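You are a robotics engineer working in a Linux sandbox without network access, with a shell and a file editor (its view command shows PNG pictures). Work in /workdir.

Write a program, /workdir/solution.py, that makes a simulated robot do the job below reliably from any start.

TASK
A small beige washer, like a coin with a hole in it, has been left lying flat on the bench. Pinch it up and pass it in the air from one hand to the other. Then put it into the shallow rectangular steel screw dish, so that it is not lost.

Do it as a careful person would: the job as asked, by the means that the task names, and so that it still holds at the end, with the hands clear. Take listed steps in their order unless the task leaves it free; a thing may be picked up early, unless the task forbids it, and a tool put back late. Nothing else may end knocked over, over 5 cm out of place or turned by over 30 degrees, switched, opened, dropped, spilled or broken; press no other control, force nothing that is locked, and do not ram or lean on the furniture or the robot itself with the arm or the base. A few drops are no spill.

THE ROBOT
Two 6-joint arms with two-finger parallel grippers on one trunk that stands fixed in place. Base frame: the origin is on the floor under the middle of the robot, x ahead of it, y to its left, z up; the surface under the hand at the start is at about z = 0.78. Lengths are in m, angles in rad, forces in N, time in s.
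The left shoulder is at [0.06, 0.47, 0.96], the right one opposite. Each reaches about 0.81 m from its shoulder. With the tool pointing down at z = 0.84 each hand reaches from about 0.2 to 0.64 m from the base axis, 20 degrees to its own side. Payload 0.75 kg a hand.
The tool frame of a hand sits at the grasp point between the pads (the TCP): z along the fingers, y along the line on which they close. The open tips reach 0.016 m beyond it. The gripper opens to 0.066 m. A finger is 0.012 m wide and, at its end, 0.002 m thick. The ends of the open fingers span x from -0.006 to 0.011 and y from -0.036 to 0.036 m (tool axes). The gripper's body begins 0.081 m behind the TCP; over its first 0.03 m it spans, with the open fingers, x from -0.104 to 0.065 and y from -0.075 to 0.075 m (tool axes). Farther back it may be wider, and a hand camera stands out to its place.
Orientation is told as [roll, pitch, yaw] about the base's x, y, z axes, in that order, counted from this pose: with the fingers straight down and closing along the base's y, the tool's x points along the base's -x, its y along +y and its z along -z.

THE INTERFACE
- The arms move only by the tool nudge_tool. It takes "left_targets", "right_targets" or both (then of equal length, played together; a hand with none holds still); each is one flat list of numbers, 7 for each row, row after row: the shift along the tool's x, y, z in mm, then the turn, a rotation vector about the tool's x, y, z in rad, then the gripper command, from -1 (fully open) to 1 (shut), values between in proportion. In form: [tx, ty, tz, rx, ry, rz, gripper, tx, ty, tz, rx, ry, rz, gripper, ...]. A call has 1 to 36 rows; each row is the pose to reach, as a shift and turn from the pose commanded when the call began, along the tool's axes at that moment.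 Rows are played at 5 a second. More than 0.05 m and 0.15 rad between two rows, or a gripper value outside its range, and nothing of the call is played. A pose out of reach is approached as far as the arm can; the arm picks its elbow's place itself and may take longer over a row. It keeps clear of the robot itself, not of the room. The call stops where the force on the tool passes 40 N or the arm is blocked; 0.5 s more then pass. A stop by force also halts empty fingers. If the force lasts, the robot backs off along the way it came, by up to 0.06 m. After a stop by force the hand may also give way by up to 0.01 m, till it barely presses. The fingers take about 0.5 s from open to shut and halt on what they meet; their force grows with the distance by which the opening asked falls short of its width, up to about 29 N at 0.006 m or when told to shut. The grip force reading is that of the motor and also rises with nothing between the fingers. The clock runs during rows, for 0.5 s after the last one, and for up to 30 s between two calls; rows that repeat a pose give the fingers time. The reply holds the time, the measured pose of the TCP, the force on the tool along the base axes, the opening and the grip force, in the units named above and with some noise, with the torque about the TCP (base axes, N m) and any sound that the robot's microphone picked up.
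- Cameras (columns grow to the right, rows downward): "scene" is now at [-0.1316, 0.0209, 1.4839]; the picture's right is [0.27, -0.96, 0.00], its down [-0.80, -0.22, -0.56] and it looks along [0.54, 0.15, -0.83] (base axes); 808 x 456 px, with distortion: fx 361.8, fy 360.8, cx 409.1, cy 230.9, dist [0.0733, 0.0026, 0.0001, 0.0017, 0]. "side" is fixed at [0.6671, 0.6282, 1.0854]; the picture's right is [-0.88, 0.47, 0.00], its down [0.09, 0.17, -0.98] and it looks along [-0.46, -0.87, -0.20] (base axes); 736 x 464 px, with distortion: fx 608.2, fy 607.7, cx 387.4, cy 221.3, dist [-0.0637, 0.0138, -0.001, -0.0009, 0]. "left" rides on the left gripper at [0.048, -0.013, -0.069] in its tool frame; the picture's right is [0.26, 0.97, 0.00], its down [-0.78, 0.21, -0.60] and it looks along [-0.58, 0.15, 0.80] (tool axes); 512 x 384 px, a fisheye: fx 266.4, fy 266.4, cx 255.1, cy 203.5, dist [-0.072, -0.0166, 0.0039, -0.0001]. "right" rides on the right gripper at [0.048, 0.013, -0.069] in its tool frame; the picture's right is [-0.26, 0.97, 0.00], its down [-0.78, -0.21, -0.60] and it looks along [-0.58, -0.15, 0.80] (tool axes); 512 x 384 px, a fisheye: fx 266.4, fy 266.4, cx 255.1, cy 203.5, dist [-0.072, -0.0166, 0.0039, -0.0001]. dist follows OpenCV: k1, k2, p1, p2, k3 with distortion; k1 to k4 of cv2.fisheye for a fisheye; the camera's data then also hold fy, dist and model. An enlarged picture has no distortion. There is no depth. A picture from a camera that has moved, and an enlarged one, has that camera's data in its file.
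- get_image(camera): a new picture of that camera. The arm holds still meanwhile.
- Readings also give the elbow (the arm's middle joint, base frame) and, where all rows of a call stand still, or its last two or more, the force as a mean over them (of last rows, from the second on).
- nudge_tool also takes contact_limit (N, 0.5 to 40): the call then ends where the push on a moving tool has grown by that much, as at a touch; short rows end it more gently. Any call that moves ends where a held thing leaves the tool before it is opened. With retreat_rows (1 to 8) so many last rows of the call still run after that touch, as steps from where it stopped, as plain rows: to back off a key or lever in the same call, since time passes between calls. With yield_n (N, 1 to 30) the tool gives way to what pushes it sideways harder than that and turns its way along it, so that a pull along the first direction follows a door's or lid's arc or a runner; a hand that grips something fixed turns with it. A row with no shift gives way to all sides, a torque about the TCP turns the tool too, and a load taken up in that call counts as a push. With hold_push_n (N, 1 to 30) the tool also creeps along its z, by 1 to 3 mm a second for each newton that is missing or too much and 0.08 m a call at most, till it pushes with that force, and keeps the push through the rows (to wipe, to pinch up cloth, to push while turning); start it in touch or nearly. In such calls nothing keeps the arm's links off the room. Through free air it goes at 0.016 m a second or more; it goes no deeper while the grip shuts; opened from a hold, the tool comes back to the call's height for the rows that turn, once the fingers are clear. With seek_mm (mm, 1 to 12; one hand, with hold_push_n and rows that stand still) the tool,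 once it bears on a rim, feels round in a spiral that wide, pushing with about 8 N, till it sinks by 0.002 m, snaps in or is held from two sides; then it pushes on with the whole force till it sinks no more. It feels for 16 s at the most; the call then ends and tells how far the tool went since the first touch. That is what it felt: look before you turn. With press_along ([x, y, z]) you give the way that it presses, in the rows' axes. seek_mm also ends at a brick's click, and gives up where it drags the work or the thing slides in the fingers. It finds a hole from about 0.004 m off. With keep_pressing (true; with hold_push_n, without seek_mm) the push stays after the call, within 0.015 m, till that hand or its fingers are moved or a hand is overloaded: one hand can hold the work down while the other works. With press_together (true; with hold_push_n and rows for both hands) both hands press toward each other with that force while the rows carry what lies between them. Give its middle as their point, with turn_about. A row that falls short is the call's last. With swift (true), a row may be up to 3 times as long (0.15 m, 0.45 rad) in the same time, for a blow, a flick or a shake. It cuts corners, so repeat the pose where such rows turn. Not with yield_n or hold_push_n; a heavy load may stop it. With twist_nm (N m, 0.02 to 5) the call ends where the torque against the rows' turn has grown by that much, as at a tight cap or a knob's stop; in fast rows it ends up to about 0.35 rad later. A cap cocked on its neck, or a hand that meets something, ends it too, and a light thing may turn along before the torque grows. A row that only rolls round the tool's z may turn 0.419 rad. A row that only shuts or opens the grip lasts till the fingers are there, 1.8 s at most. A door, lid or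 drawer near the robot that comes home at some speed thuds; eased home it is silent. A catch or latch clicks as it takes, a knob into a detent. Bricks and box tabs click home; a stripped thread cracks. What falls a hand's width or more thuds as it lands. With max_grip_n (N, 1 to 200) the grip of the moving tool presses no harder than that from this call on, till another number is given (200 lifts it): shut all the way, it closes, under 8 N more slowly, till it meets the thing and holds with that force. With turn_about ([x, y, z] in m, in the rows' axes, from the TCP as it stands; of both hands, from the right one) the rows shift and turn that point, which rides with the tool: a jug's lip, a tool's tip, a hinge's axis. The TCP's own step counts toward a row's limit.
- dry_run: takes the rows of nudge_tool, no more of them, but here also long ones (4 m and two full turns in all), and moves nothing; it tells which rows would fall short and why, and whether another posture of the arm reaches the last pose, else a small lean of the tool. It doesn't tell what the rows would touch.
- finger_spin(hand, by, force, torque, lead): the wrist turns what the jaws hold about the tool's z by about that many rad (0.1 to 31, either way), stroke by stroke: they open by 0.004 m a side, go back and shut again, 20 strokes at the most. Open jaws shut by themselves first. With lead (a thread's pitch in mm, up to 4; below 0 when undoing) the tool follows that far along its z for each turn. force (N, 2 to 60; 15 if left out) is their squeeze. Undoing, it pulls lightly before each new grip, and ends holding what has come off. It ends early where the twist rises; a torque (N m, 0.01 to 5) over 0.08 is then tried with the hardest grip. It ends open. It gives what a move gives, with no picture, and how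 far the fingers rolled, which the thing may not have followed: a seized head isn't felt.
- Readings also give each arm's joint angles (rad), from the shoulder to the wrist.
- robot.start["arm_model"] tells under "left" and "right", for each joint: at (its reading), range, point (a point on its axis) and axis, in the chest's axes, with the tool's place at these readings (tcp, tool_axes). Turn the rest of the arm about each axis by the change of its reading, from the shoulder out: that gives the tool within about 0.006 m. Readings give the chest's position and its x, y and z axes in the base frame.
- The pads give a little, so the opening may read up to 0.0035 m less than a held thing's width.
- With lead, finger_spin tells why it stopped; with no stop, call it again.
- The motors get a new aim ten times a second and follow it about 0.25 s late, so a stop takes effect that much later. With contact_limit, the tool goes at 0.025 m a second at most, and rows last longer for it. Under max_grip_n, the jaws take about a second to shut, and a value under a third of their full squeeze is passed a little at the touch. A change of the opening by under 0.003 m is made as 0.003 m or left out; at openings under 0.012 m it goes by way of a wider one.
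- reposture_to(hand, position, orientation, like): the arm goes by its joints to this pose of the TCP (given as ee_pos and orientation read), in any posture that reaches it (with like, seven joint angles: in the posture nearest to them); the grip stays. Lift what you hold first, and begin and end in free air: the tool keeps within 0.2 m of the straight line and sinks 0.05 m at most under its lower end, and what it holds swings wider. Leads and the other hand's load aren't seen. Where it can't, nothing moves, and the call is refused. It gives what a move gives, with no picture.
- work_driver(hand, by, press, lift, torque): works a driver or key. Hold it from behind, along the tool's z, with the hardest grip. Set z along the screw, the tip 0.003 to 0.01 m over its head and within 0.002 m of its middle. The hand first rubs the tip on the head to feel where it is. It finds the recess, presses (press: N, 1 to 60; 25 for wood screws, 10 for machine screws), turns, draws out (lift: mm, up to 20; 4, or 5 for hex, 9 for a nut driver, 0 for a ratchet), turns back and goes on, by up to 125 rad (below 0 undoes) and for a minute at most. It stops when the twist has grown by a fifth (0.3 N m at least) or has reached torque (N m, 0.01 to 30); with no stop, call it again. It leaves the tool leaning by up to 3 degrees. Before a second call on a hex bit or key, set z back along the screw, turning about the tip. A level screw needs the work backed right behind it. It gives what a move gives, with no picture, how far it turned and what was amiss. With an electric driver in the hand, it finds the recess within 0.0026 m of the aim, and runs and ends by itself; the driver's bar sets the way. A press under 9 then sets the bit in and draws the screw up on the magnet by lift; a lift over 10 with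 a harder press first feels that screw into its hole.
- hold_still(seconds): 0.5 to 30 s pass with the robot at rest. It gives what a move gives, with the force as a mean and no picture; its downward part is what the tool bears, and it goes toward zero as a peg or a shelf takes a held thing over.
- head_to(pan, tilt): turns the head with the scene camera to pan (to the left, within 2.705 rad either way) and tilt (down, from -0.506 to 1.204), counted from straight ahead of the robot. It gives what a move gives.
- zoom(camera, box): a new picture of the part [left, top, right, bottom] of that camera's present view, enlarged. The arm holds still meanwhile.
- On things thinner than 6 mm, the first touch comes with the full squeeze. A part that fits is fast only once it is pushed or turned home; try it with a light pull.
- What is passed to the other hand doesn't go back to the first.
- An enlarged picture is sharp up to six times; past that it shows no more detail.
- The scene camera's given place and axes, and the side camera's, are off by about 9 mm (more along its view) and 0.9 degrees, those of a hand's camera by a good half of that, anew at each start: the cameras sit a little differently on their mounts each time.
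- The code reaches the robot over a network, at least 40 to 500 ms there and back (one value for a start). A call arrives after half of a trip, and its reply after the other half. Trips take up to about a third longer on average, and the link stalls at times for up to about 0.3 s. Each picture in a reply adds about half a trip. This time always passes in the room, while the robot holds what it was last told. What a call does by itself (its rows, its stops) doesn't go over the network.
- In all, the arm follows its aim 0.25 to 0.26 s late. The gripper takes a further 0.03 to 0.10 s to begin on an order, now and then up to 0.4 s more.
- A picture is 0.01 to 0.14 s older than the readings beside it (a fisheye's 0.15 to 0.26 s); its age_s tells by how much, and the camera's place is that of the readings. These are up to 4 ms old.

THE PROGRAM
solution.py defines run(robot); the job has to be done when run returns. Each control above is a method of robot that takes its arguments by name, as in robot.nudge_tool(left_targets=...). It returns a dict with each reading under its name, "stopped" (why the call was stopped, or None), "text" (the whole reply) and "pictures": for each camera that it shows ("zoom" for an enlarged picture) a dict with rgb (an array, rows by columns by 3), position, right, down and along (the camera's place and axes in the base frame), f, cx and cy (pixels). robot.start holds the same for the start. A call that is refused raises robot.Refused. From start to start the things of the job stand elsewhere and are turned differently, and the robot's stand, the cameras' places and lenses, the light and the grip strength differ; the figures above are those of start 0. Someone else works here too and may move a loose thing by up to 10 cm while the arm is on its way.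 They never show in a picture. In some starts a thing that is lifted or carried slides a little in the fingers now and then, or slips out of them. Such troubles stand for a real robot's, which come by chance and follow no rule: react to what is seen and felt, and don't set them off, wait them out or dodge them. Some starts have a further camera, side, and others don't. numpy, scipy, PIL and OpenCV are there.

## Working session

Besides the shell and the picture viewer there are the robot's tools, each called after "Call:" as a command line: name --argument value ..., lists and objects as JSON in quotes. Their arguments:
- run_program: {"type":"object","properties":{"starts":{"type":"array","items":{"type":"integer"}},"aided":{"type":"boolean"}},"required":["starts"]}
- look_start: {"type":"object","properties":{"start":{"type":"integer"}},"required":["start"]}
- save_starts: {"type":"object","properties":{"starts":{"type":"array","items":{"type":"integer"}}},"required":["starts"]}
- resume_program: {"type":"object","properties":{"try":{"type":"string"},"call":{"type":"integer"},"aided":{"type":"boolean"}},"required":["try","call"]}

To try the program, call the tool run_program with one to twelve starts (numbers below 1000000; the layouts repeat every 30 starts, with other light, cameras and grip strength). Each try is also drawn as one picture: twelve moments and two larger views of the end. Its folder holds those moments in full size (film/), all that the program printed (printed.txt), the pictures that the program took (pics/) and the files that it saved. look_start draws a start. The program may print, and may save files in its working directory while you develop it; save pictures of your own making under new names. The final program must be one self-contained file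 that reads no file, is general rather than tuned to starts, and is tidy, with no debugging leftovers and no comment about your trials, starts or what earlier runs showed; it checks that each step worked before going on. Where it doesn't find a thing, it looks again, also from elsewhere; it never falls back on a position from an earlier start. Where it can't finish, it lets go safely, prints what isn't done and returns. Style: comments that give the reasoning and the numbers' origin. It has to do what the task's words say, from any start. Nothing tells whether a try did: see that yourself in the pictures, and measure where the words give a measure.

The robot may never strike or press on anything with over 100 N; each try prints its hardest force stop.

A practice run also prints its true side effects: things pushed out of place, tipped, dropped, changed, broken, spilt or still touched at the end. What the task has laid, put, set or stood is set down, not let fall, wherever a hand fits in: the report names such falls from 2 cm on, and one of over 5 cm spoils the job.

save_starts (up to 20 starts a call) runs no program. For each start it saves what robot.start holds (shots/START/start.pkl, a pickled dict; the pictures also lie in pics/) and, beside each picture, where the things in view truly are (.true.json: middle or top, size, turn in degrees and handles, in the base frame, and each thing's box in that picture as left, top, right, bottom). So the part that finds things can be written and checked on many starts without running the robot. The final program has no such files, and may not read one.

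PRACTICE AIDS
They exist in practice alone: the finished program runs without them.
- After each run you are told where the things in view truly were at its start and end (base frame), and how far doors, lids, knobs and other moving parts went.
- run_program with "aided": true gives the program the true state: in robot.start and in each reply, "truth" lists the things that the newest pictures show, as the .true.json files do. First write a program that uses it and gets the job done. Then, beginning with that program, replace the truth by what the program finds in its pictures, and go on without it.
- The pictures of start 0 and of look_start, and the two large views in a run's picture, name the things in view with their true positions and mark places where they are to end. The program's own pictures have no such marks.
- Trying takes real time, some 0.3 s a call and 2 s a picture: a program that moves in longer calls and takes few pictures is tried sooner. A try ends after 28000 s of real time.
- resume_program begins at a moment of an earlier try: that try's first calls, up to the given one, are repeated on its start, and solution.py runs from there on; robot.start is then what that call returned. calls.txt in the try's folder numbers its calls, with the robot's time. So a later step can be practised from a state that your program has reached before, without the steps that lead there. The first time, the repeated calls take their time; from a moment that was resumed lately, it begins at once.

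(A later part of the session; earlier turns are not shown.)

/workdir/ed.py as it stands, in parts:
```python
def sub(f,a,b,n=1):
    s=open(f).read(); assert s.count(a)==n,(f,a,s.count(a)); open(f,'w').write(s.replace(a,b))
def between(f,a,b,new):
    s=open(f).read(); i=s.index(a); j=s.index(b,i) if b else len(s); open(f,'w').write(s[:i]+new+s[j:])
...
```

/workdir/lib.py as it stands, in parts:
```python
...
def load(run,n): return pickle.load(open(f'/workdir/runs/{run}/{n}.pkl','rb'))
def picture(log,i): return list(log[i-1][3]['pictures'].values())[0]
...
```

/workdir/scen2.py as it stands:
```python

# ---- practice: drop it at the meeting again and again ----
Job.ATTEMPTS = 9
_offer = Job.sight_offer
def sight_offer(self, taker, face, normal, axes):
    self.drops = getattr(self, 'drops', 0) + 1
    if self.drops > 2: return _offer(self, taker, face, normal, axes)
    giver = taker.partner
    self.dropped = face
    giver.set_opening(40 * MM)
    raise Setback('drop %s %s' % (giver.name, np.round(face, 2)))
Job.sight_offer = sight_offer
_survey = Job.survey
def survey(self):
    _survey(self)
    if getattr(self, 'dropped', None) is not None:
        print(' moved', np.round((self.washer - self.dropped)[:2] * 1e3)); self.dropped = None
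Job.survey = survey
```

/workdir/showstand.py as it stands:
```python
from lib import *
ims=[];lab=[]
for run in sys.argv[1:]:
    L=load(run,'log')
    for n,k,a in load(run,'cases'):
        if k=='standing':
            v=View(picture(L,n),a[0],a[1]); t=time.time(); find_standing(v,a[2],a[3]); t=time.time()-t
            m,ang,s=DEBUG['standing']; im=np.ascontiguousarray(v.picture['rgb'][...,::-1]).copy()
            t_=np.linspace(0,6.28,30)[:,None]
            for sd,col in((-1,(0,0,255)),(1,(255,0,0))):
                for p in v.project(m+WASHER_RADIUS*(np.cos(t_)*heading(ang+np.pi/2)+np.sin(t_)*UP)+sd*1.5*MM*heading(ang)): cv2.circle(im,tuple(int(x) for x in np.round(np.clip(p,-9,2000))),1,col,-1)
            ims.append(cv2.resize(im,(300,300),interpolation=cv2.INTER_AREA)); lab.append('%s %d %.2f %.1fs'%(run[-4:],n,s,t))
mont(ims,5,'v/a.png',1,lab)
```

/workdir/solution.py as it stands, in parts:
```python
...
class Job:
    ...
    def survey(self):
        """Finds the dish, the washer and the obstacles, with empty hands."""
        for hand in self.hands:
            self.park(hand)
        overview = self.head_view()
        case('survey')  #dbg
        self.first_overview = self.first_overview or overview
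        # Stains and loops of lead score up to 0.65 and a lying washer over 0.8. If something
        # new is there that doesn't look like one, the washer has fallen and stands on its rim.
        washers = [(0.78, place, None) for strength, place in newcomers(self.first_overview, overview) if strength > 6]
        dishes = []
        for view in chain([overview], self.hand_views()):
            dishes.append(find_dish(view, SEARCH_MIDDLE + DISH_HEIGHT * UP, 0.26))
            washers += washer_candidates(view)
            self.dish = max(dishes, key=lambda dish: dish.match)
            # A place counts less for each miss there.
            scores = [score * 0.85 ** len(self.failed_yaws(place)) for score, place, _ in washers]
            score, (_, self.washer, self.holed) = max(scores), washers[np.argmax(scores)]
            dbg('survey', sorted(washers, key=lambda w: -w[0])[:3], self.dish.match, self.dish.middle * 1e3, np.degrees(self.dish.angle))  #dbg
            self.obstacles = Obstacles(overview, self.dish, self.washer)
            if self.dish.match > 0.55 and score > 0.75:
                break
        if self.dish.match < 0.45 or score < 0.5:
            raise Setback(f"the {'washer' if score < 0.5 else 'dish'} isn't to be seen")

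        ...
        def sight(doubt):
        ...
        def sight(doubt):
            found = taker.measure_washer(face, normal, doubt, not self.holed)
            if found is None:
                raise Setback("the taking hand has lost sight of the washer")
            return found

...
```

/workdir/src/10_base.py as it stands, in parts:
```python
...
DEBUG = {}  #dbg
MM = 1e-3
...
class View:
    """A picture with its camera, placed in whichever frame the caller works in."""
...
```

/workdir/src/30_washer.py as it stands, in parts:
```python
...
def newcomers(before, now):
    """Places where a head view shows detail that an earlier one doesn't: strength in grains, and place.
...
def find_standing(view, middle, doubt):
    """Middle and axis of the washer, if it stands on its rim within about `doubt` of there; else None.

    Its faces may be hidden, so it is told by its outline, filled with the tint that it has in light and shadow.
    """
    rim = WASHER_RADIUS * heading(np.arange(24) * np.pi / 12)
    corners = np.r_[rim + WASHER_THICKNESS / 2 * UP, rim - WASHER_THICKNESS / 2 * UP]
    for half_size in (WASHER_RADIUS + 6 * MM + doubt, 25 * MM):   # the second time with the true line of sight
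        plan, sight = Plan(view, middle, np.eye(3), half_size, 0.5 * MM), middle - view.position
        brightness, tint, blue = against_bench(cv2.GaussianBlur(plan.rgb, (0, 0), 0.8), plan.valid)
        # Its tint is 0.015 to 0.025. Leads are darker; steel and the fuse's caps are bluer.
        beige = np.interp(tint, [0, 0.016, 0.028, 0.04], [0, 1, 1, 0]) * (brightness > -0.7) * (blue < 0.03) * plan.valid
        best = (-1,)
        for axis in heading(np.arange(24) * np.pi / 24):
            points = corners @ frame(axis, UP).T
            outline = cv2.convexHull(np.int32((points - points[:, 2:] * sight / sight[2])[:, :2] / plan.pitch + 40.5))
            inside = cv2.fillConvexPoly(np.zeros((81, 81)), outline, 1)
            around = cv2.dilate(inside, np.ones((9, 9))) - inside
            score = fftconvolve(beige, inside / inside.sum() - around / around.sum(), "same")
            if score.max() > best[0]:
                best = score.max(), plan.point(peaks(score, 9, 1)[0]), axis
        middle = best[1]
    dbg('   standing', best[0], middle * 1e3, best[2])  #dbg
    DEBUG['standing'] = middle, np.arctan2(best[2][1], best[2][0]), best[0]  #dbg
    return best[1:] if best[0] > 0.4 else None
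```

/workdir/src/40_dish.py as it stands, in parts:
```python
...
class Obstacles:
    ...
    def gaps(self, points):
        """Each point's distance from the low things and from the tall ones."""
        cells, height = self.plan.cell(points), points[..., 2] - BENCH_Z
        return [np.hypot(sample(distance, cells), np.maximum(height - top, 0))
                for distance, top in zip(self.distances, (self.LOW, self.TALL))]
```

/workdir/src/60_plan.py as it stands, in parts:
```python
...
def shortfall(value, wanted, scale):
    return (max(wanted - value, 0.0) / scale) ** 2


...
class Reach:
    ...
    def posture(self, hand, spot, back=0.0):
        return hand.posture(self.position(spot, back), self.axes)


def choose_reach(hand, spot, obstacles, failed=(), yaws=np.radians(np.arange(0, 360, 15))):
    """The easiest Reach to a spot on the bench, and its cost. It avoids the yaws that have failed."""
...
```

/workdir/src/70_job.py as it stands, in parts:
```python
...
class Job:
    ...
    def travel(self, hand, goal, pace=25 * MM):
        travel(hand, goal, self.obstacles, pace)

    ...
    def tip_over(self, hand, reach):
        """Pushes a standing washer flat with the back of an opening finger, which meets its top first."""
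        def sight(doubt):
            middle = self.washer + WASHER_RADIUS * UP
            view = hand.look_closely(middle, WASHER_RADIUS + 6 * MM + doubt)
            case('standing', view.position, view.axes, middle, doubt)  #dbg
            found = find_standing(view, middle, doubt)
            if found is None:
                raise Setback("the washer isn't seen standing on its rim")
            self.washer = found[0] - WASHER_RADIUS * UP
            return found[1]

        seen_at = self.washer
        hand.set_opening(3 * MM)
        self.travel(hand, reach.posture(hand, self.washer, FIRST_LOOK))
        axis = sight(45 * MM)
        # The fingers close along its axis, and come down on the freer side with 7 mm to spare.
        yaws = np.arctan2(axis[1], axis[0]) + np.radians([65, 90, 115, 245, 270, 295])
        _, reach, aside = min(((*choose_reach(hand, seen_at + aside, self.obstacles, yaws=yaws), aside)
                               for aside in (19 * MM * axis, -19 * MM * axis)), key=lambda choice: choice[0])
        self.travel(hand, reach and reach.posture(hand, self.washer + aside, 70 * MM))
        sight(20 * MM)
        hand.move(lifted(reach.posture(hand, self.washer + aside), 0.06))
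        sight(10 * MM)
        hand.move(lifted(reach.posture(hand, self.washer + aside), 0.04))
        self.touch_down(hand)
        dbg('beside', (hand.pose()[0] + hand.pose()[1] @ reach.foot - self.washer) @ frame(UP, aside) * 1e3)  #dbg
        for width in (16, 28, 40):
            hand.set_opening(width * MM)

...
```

View /workdir/v/a.png

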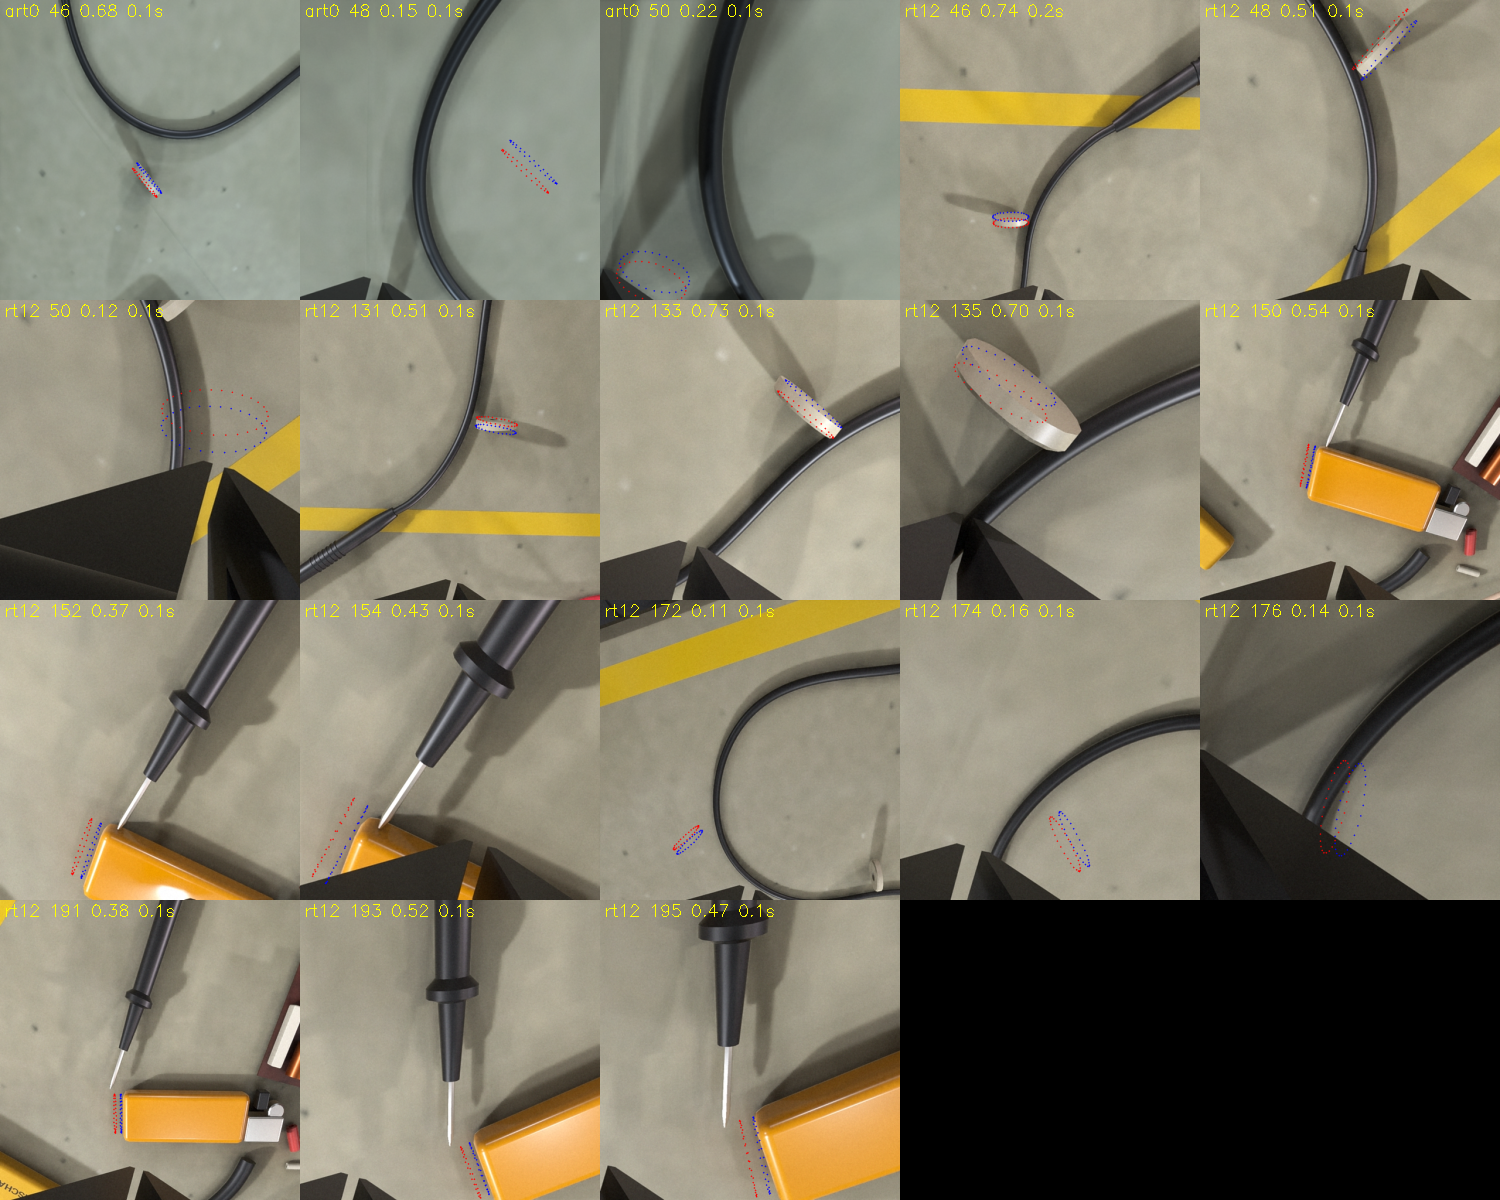

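```bash
cd /workdir; cat src/40_dish.py
```

```text
# --------------------------------------------------------------------------
# Seeing the dish and what else stands on the bench
# --------------------------------------------------------------------------

class Dish:
    """Where the dish stands: the middle of its rim, and the heading of its long side."""

    def __init__(self, middle, angle, match=0.0):
        self.middle, self.angle, self.match = middle, angle, match
        self.floor = middle + (DISH_FLOOR - DISH_HEIGHT) * UP
        self.axes = frame(UP, heading(angle))

    def toward(self, point):
        """From the floor's middle toward a point, as far as leaves the fingers 27 mm to the rim."""
        room = np.r_[DISH_SIZE / 2 - 27 * MM, 0]
        return self.axes @ np.clip((point - self.floor) @ self.axes, -room, room)

    def outside(self, points):
        """How far points lie outside the rim's outline, seen from above."""
        along = (points - self.middle) @ self.axes
        beyond = np.abs(along[..., :2]) - (DISH_SIZE / 2 - DISH_CORNER)
        return np.linalg.norm(np.maximum(beyond, 0), axis=-1) + np.minimum(beyond.max(-1), 0) - DISH_CORNER


def steel_in(plan):
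    """+0.5 where a plan shows bare steel, -0.5 where it shows the bench or something coloured.

    What is as dark as the fingers, or out of view, counts as neither.
    """
    brightness, tint, blue = against_bench(plan.rgb, plan.valid)
    tint, blue = tint / 0.042, blue / 0.14   # each is now 1 on the dish, as measured, and 0 on the bench
    steel = np.clip(tint + blue - 0.3, 0, 1) * (tint - blue < 1.2)   # red lacks green too
    return (steel - 0.5) * np.clip(2 * brightness + 2.4, 0, 1) * plan.valid


def match_dish(view, middles, radius, angles):
    """The Dish that matches best at one of these headings, level with one of the middles and near it.

    Its match is the share of its outline that has steel inside and none outside: 0.6 to 0.9 in
    full view and less with the fingers in it. Two of its sides, or a grey box's corner, give 0.45.
    """
    pitch, corner = 1.5 * MM, 69 * MM
    plans = [Plan(view, middle, np.eye(3), radius + corner, pitch) for middle in middles]
    planes = [(plan, steel_in(plan)) for plan in plans]
    cells = round(corner / pitch)
    offsets = np.arange(-cells, cells + 1) * pitch
    grid = np.stack(np.meshgrid(offsets, offsets, [0.0]), -1)[:, :, 0]
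    found = []
    for angle in angles:
        across = (Dish(np.zeros(3), angle).outside(grid) - 0.7 * MM) / (3 * MM)   # blur widens it a little
        step = -across * np.exp(-across ** 2 / 2)
        inside, outside = np.maximum(step, 0), np.maximum(-step, 0)
        for plan, steel in planes:
            match = fftconvolve(steel, inside / inside.sum() - outside / outside.sum(), "valid")
            row, column = np.unravel_index(match.argmax(), match.shape)
            found.append(Dish(plan.point([column + cells, row + cells]), angle, match[row, column]))
    return max(found, key=lambda dish: dish.match)


def find_dish(view, middle, radius, height_doubt=0.0):
    """The best match at any heading. Its size in the picture tells its height, where that's in doubt."""
    def rises(most, step):
        return np.arange(-most, most + 1e-6, step)[:, None]

    rough = match_dish(view, middle + rises(height_doubt, 12 * MM) * UP, radius, np.radians(np.arange(0, 180, 6)))
    sight = rough.middle - view.position
    return match_dish(view, rough.middle + rises(height_doubt / 3, 2 * MM) * sight / sight[2], 6 * MM,
                      rough.angle + np.radians(np.arange(-4, 5)))


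def things_in(plan):
    """Where a plan shows something other than the bare bench."""
    log = np.log(plan.rgb + 10)
    log -= np.median(log[plan.valid], 0)
    brightness = log.mean(-1)
    tint = log - brightness[..., None]
    # Shadows and stains stay within these bounds, and the yellow tape lies flat.
    thing = (np.abs(brightness) > 0.6) | (np.linalg.norm(tint, axis=-1) > 0.13)
    thing &= ~((tint[..., 2] < -0.12) & (np.abs(tint[..., 0] - tint[..., 1]) < -0.7 * tint[..., 2]))
    # The dark strip before the bench's front edge lies below the top.
    front = int(np.median(ndimage.binary_opening(~thing & plan.valid, iterations=3).argmax(1)))
    thing[:, :front + 4] = False
    return thing & plan.valid


class Obstacles:
    """What stands on the bench, as the head sees it: low things, and tall ones."""

    LOW, TALL = 16 * MM, 180 * MM   # batteries, leads, pliers and the dish; the fume fan

    def __init__(self, view, dish, washer=None):
        self.plan = plan = Plan(view, SEARCH_MIDDLE, np.eye(3), SEARCH_HALF_SIZE, 2 * MM)
        points = plan.point(np.moveaxis(np.indices(plan.valid.shape)[::-1], 0, -1))
        thing = things_in(plan) & (dish.outside(points) > 12 * MM)
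        if washer is not None:
            thing &= np.linalg.norm((points - washer)[..., :2], axis=-1) > WASHER_RADIUS + 1.5 * MM
        # One picture tells no height, so whatever is over 5 cm across counts as tall, and so
        # does the part of the bench that it hides. It may be grey, and go on beyond the picture.
        solid = (thing | (steel_in(plan) > 0.4)) & (dish.outside(points) > 12 * MM)
        tall = cv2.morphologyEx(np.uint8(solid | ~plan.valid), cv2.MORPH_CLOSE, np.ones((5, 5)))
        tall = cv2.morphologyEx(tall, cv2.MORPH_OPEN, np.ones((27, 27))).astype(bool) & solid
        tall = ndimage.binary_dilation(tall, iterations=5, mask=thing)
        low = thing & ~tall | (np.abs(dish.outside(points) + 2 * MM) < 2 * MM)   # with the dish's rim
        self.masks = low, tall  #dbg
        self.distances = [ndimage.distance_transform_edt(~mask) * plan.pitch if mask.any() else np.ones(mask.shape)
                          for mask in (low, tall)]

    def gaps(self, points):
        """Each point's distance from the low things and from the tall ones."""
        cells, height = self.plan.cell(points), points[..., 2] - BENCH_Z
        return [np.hypot(sample(distance, cells), np.maximum(height - top, 0))
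                for distance, top in zip(self.distances, (self.LOW, self.TALL))]
```

```bash
cd /workdir; python3 - <<'E'
from ed import *
sub(W,'''        # Its tint is 0.015 to 0.025. Leads are darker; steel and the fuse's caps are bluer.
        beige = np.interp(tint, [0, 0.016, 0.028, 0.04], [0, 1, 1, 0]) * (brightness > -0.7) * (blue < 0.03) * plan.valid
''','''        # Its tint is 0.015 to 0.025. Leads are darker, steel is bluer, and the glow round coloured things redder.
        beige = np.interp(tint, [0, 0.016, 0.028, 0.04], [0, 1, 1, 0]) * np.interp(blue, [-0.07, -0.04, 0.02, 0.04], [0, 1, 1, 0])
        beige *= (brightness > -0.7) & plan.valid
''')
between(J,'''        # The fingers close along its axis, and come down''','''        self.travel(hand, reach and reach.posture(hand, self.washer + aside, 70 * MM))''','''        # The fingers close along its axis and come down 7 mm clear of it; it needs room to fall, too.
        yaws = np.arctan2(axis[1], axis[0]) + np.radians([65, 90, 115, 245, 270, 295])
        choices = []
        for aside in (19 * MM * axis, -19 * MM * axis):
            cost, reach = choose_reach(hand, seen_at + aside, self.obstacles, yaws=yaws)
            room = self.obstacles.gaps(seen_at - np.array([aside]))[0].min()
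            choices.append((cost + shortfall(room, 12 * MM, 3 * MM), reach, aside))
        _, reach, aside = min(choices, key=lambda choice: choice[0])
''')
E
cat ed.py; grep -n "def tip_over" -A34 src/70_job.py; python3 showstand.py 024_start0 024_start12;  python3 - <<'E'
from lib import *
for run in ('024_start0','024_start12'):
    L=load(run,'log')
    for n,k,a in load(run,'cases'):
        if k=='standing':
            find_standing(View(picture(L,n),a[0],a[1]),a[2],a[3]); print(n,round(DEBUG['standing'][2],2),end='; ')
E
```

```text
def sub(f,a,b,n=1):
    s=open(f).read(); assert s.count(a)==n,(f,a,s.count(a)); open(f,'w').write(s.replace(a,b))
def between(f,a,b,new):
    s=open(f).read(); i=s.index(a); j=s.index(b,i) if b else len(s); open(f,'w').write(s[:i]+new+s[j:])
B='src/10_base.py'; T='src/20_tips.py'; W='src/30_washer.py'; D='src/40_dish.py'; H='src/50_hand.py'; P='src/60_plan.py'; J='src/70_job.py'
196:    def tip_over(self, hand, reach):
197-        """Pushes a standing washer flat with the back of an opening finger, which meets its top first."""
198-        def sight(doubt):
199-            middle = self.washer + WASHER_RADIUS * UP
200-            view = hand.look_closely(middle, WASHER_RADIUS + 6 * MM + doubt)
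201-            case('standing', view.position, view.axes, middle, doubt)  #dbg
202-            found = find_standing(view, middle, doubt)
203-            if found is None:
204-                raise Setback("the washer isn't seen standing on its rim")
205-            self.washer = found[0] - WASHER_RADIUS * UP
206-            return found[1]
207-
208-        seen_at = self.washer
209-        hand.set_opening(3 * MM)
210-        self.travel(hand, reach.posture(hand, self.washer, FIRST_LOOK))
211-        axis = sight(45 * MM)
212-        # The fingers close along its axis and come down 7 mm clear of it; it needs room to fall, too.
213-        yaws = np.arctan2(axis[1], axis[0]) + np.radians([65, 90, 115, 245, 270, 295])
214-        choices = []
215-        for aside in (19 * MM * axis, -19 * MM * axis):
216-            cost, reach = choose_reach(hand, seen_at + aside, self.obstacles, yaws=yaws)
217-            room = self.obstacles.gaps(seen_at - np.array([aside]))[0].min()
218-            choices.append((cost + shortfall(room, 12 * MM, 3 * MM), reach, aside))
219-        _, reach, aside = min(choices, key=lambda choice: choice[0])
220-        self.travel(hand, reach and reach.posture(hand, self.washer + aside, 70 * MM))
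221-        sight(20 * MM)
222-        hand.move(lifted(reach.posture(hand, self.washer + aside), 0.06))
223-        sight(10 * MM)
224-        hand.move(lifted(reach.posture(hand, self.washer + aside), 0.04))
225-        self.touch_down(hand)
226-        dbg('beside', (hand.pose()[0] + hand.pose()[1] @ reach.foot - self.washer) @ frame(UP, aside) * 1e3)  #dbg
227-        for width in (16, 28, 40):
228-            hand.set_opening(width * MM)
229-
230-    def approach(self, hand, reach):
46 0.67; 48 0.15; 50 0.21; 46 0.43; 48 0.46; 50 0.11; 131 0.5; 133 0.62; 135 0.5; 150 0.36; 152 0.2; 154 0.28; 172 0.11; 174 0.16; 176 0.14; 191 0.2; 193 0.19; 195 0.21; 
```

```bash
cd /workdir; python3 - <<'E'
from ed import *
between(W,'''        # Its tint is 0.015 to 0.025.''','''        best = (-1,)''','''        # Its tint is 0.015 to 0.025. Leads are darker, and steel is bluer.
        beige = np.interp(tint, [0, 0.016, 0.028, 0.04], [0, 1, 1, 0]) * (brightness > -0.7) * (blue < 0.03) * plan.valid
''')
sub(J,'''        sight(20 * MM)
''','''        sight(30 * MM)
''')
sub(J,'''        washers = [(0.78, place, None) for strength, place in newcomers(self.first_overview, overview) if strength > 6]
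''','''        washers = [(0.78 * (strength > 6), place, None) for strength, place in newcomers(self.first_overview, overview)]
''')
E
grep -n "def newcomers" -A16 src/30_washer.py | tail -4
./build.sh; cat scen2.py >> solution.py
```

```text
170-            for column, row in peaks(gain, 60, 3)]
171-
172-
173-def find_standing(view, middle, doubt):
1530 solution.py
```

Call:
run_program --starts '[0,12,8]'

```text
start 0: the program ran to its end; ended at 324 s after 177 calls; force stops 0; side effects: floor washer was dropped, not set down; picture: runs/026_start0/film.png
truly, at the start (base frame, m): washer middle [0.36, 0.011, 0.781], turned 112.0 degrees; screw dish top [0.49, 0.0, 0.783], turned -90.0 degrees; fan rotor middle [0.397, -0.26, 0.885], turned to -0.0 degrees (shut 0.0, open 360.0); scorched fuse middle [0.321, -0.13, 0.783], turned -60.0 degrees; battery middle [0.3, -0.062, 0.787], turned 5.0 degrees; fume fan switch middle [0.359, -0.215, 0.802], turned to -12.0 degrees (shut -12.0, open 12.0); fume fan middle [0.4, -0.26, 0.867], turned -90.0 degrees; battery middle [0.3, 0.012, 0.787], turned -10.0 degrees; black test lead middle [0.349, 0.189, 0.789]; screw dish middle [0.49, 0.0, 0.787], turned -90.0 degrees; red test lead middle [0.317, 0.319, 0.793]; bench power supply switch middle [0.564, -0.224, 0.814], turned to -12.0 degrees (shut -12.0, open 12.0); black meter plug middle [0.338, 0.358, 0.812], turned -84.0 degrees; red meter plug middle [0.351, 0.359, 0.812], turned -84.0 degrees; fume fan plug middle [0.44, -0.403, 0.88], turned 180.0 degrees; voltage dial middle [0.556, -0.278, 0.813], turned to 0.0 degrees (shut 0.0, open 270.0)
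truly, at the end (base frame, m): washer middle [0.49, 0.01, 0.785], turned -1.0 degrees; screw dish top [0.49, 0.001, 0.783], turned -90.0 degrees; fan rotor middle [0.397, -0.26, 0.885], turned to -0.0 degrees (shut 0.0, open 360.0); fume fan plug middle [0.44, -0.403, 0.88], turned 180.0 degrees; fume fan middle [0.4, -0.26, 0.867], turned -90.0 degrees; black meter plug middle [0.338, 0.358, 0.812], turned -84.0 degrees; red meter plug middle [0.351, 0.359, 0.812], turned -84.0 degrees; red test lead middle [0.317, 0.319, 0.793]; fume fan switch middle [0.359, -0.215, 0.802], turned to -12.0 degrees (shut -12.0, open 12.0); multimeter dial middle [0.381, 0.388, 0.81], turned to -0.0 degrees (shut 0.0, open 324.0); black test lead middle [0.347, 0.195, 0.789]; red test probe middle [0.391, 0.435, 0.81], turned -91.0 degrees; multimeter middle [0.386, 0.389, 0.794], turned -84.0 degrees; fume fan cord middle [0.429, -0.37, 0.802]; scorched fuse middle [0.321, -0.13, 0.783], turned -60.0 degrees; fork terminal middle [0.46, 0.292, 0.785], turned -90.0 degrees
truly, parts that move: fan rotor turns from 0 (shut) to 360 (open) degrees: -0 at the start, -0 to -0 on the way, -0 at the end; fume fan switch turns from -12 (shut) to 12 (open) degrees: -12 at the start, -12 to -12 on the way, -12 at the end; bench power supply switch turns from -12 (shut) to 12 (open) degrees: -12 at the start, -12 to -12 on the way, -12 at the end; voltage dial turns from 0 (shut) to 270 (open) degrees: 0 at the start, 0 to 0 on the way, 0 at the end; multimeter dial turns from 0 (shut) to 324 (open) degrees: 0 at the start, 0 to 0 on the way, -0 at the end; soldering station switch turns from -12 (shut) to 12 (open) degrees: -12 at the start, -12 to -12 on the way, -12 at the end
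Setback: drop left [0.38 0.08 1.06].
 moved [13.  3.]
Setback: the washer stood on its rim, and has been pushed over.
Setback: drop left [0.38 0.08 1.06].
 moved [-80.  30.]
Setback: the washer isn't seen standing on its rim.
Setback: the washer stood on its rim, and has been pushed over.
Done: the washer was passed from hand to hand and lies in the dish.

start 12: the program ran to its end; ended at 451 s after 203 calls; force stops 0; side effects: floor washer was dropped, not set down; picture: runs/026_start12/film.png
truly, at the start (base frame, m): washer middle [0.31, -0.192, 0.781], turned 170.0 degrees; screw dish top [0.44, -0.05, 0.783], turned -90.0 degrees; fume fan plug middle [0.39, -0.453, 0.88], turned 180.0 degrees; fan rotor middle [0.347, -0.31, 0.885], turned to -0.0 degrees (shut 0.0, open 360.0); black test lead middle [0.299, 0.139, 0.789]; fume fan middle [0.35, -0.31, 0.867], turned -90.0 degrees; battery middle [0.25, -0.038, 0.787], turned -10.0 degrees; screw dish middle [0.44, -0.05, 0.787], turned -90.0 degrees; fume fan cord middle [0.379, -0.42, 0.802]; voltage dial middle [0.506, -0.328, 0.813], turned to 0.0 degrees (shut 0.0, open 270.0); bench power supply plug middle [0.62, -0.453, 0.88], turned 180.0 degrees; black test probe middle [0.461, 0.21, 0.785], turned -148.0 degrees; battery middle [0.25, -0.112, 0.787], turned 5.0 degrees; bench power supply middle [0.572, -0.31, 0.835], turned -90.0 degrees; bench power supply switch middle [0.514, -0.274, 0.814], turned to -12.0 degrees (shut -12.0, open 12.0); pliers middle [0.557, 0.085, 0.788], turned -98.0 degrees
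truly, at the end (base frame, m): washer middle [0.364, 0.037, 0.789], turned -1.0 degrees; screw dish top [0.44, -0.05, 0.783], turned -90.0 degrees; fan rotor middle [0.347, -0.31, 0.885], turned to -0.0 degrees (shut 0.0, open 360.0); fume fan middle [0.35, -0.31, 0.867], turned -90.0 degrees; black meter plug middle [0.288, 0.308, 0.812], turned -84.0 degrees; red meter plug middle [0.301, 0.309, 0.812], turned -84.0 degrees; fume fan plug middle [0.39, -0.453, 0.88], turned 180.0 degrees; multimeter dial middle [0.331, 0.338, 0.81], turned to 0.0 degrees (shut 0.0, open 324.0); fume fan switch middle [0.309, -0.265, 0.802], turned to -12.0 degrees (shut -12.0, open 12.0); red test lead middle [0.267, 0.269, 0.793]; red test probe middle [0.341, 0.385, 0.81], turned -91.0 degrees; multimeter middle [0.336, 0.339, 0.794], turned -84.0 degrees; plastic chip middle [0.267, 0.386, 0.781], turned -90.0 degrees; scorched fuse middle [0.271, -0.18, 0.783], turned -60.0 degrees; fume fan cord middle [0.379, -0.42, 0.802]; black test lead middle [0.299, 0.139, 0.789]
truly, parts that move: fan rotor turns from 0 (shut) to 360 (open) degrees: -0 at the start, -0 to -0 on the way, -0 at the end; voltage dial turns from 0 (shut) to 270 (open) degrees: 0 at the start, 0 to 0 on the way, 0 at the end; bench power supply switch turns from -12 (shut) to 12 (open) degrees: -12 at the start, -12 to -12 on the way, -12 at the end; multimeter dial turns from 0 (shut) to 324 (open) degrees: 0 at the start, 0 to 0 on the way, 0 at the end; fume fan switch turns from -12 (shut) to 12 (open) degrees: -12 at the start, -12 to -12 on the way, -12 at the end; soldering station switch turns from -12 (shut) to 12 (open) degrees: -12 at the start, -12 to -12 on the way, -12 at the end; lighter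 lever slides from 0 (shut) to 3 (open) mm: -0 at the start, -0 to -0 on the way, -0 at the end; temperature dial turns from 0 (shut) to 270 (open) degrees: 0 at the start, 0 to 0 on the way, 0 at the end
Setback: the washer is no longer where it was.
Setback: drop right [0.36 0.04 1.06].
 moved [ 7. 26.]
Setback: the washer isn't seen standing on its rim.
Setback: the washer stood on its rim, and has been pushed over.
Setback: drop left [0.36 0.03 1.06].
 moved [206. -36.]
Setback: the washer is no longer where it was.
Setback: the washer is no longer where it was.
Setback: no hand can get at the washer.
Setback: the washer is no longer where it was.
Not done: the washer wasn't passed from hand to hand.

start 8: the program ran to its end; ended at 472 s after 175 calls; force stops 0; side effects: floor washer was dropped, not set down; picture: runs/026_start8/film.png
truly, at the start (base frame, m): washer middle [0.398, 0.063, 0.781], turned -97.0 degrees; screw dish top [0.49, 0.05, 0.783], turned -90.0 degrees; fan rotor middle [0.397, -0.21, 0.885], turned to -0.0 degrees (shut 0.0, open 360.0); fume fan middle [0.4, -0.21, 0.867], turned -90.0 degrees; fume fan switch middle [0.359, -0.165, 0.802], turned to -12.0 degrees (shut -12.0, open 12.0); black test lead middle [0.349, 0.239, 0.789]; scorched fuse middle [0.321, -0.08, 0.783], turned -60.0 degrees; battery middle [0.3, 0.062, 0.787], turned -10.0 degrees; battery middle [0.3, -0.012, 0.787], turned 5.0 degrees; screw dish middle [0.49, 0.05, 0.787], turned -90.0 degrees; red test lead middle [0.317, 0.369, 0.793]; fume fan plug middle [0.44, -0.353, 0.88], turned -180.0 degrees; bench power supply switch middle [0.564, -0.174, 0.814], turned to -12.0 degrees (shut -12.0, open 12.0); black meter plug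 middle [0.338, 0.408, 0.812], turned -84.0 degrees; red meter plug middle [0.351, 0.409, 0.812], turned -84.0 degrees; black test probe middle [0.511, 0.31, 0.785], turned -148.0 degrees
truly, at the end (base frame, m): washer middle [0.393, 0.057, 0.789], turned 0.0 degrees; screw dish top [0.49, 0.05, 0.783], turned -90.0 degrees; fan rotor middle [0.397, -0.21, 0.885], turned to -0.0 degrees (shut 0.0, open 360.0); fume fan plug middle [0.44, -0.353, 0.88], turned -180.0 degrees; black meter plug middle [0.338, 0.408, 0.812], turned -84.0 degrees; fume fan middle [0.4, -0.21, 0.867], turned -90.0 degrees; red meter plug middle [0.351, 0.409, 0.812], turned -84.0 degrees; red test lead middle [0.317, 0.369, 0.793]; black test lead middle [0.349, 0.239, 0.789]; multimeter dial middle [0.381, 0.438, 0.81], turned to 0.0 degrees (shut 0.0, open 324.0); fume fan switch middle [0.359, -0.165, 0.802], turned to -12.0 degrees (shut -12.0, open 12.0); fume fan cord middle [0.429, -0.32, 0.802]; multimeter middle [0.386, 0.439, 0.794], turned -84.0 degrees; red test probe middle [0.391, 0.485, 0.81], turned -91.0 degrees; fork terminal middle [0.46, 0.342, 0.785], turned -90.0 degrees; scorched fuse middle [0.321, -0.08, 0.783], turned -60.0 degrees
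truly, parts that move: fan rotor turns from 0 (shut) to 360 (open) degrees: -0 at the start, -0 to -0 on the way, -0 at the end; fume fan switch turns from -12 (shut) to 12 (open) degrees: -12 at the start, -12 to -12 on the way, -12 at the end; bench power supply switch turns from -12 (shut) to 12 (open) degrees: -12 at the start, -12 to -12 on the way, -12 at the end; voltage dial turns from 0 (shut) to 270 (open) degrees: 0 at the start, 0 to 0 on the way, 0 at the end; multimeter dial turns from 0 (shut) to 324 (open) degrees: 0 at the start, 0 to 0 on the way, 0 at the end; lighter lever slides from 0 (shut) to 3 (open) mm: -0 at the start, -0 to -0 on the way, -0 at the end; soldering station switch turns from -12 (shut) to 12 (open) degrees: -12 at the start, -12 to -12 on the way, -12 at the end; temperature dial turns from 0 (shut) to 270 (open) degrees: 0 at the start, 0 to 0 on the way, 0 at the end
Setback: drop right [0.39 0.06 1.06].
 moved [14. 12.]
Setback: the washer isn't seen standing on its rim.
Setback: the washer is no longer where it was.
Setback: the washer isn't seen standing on its rim.
Setback: the washer is no longer where it was.
Setback: the washer is no longer where it was.
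Setback: the washer is no longer where it was.
Setback: no hand can get at the washer.
Setback: no hand can get at the washer.
Not done: the washer wasn't passed from hand to hand.
```

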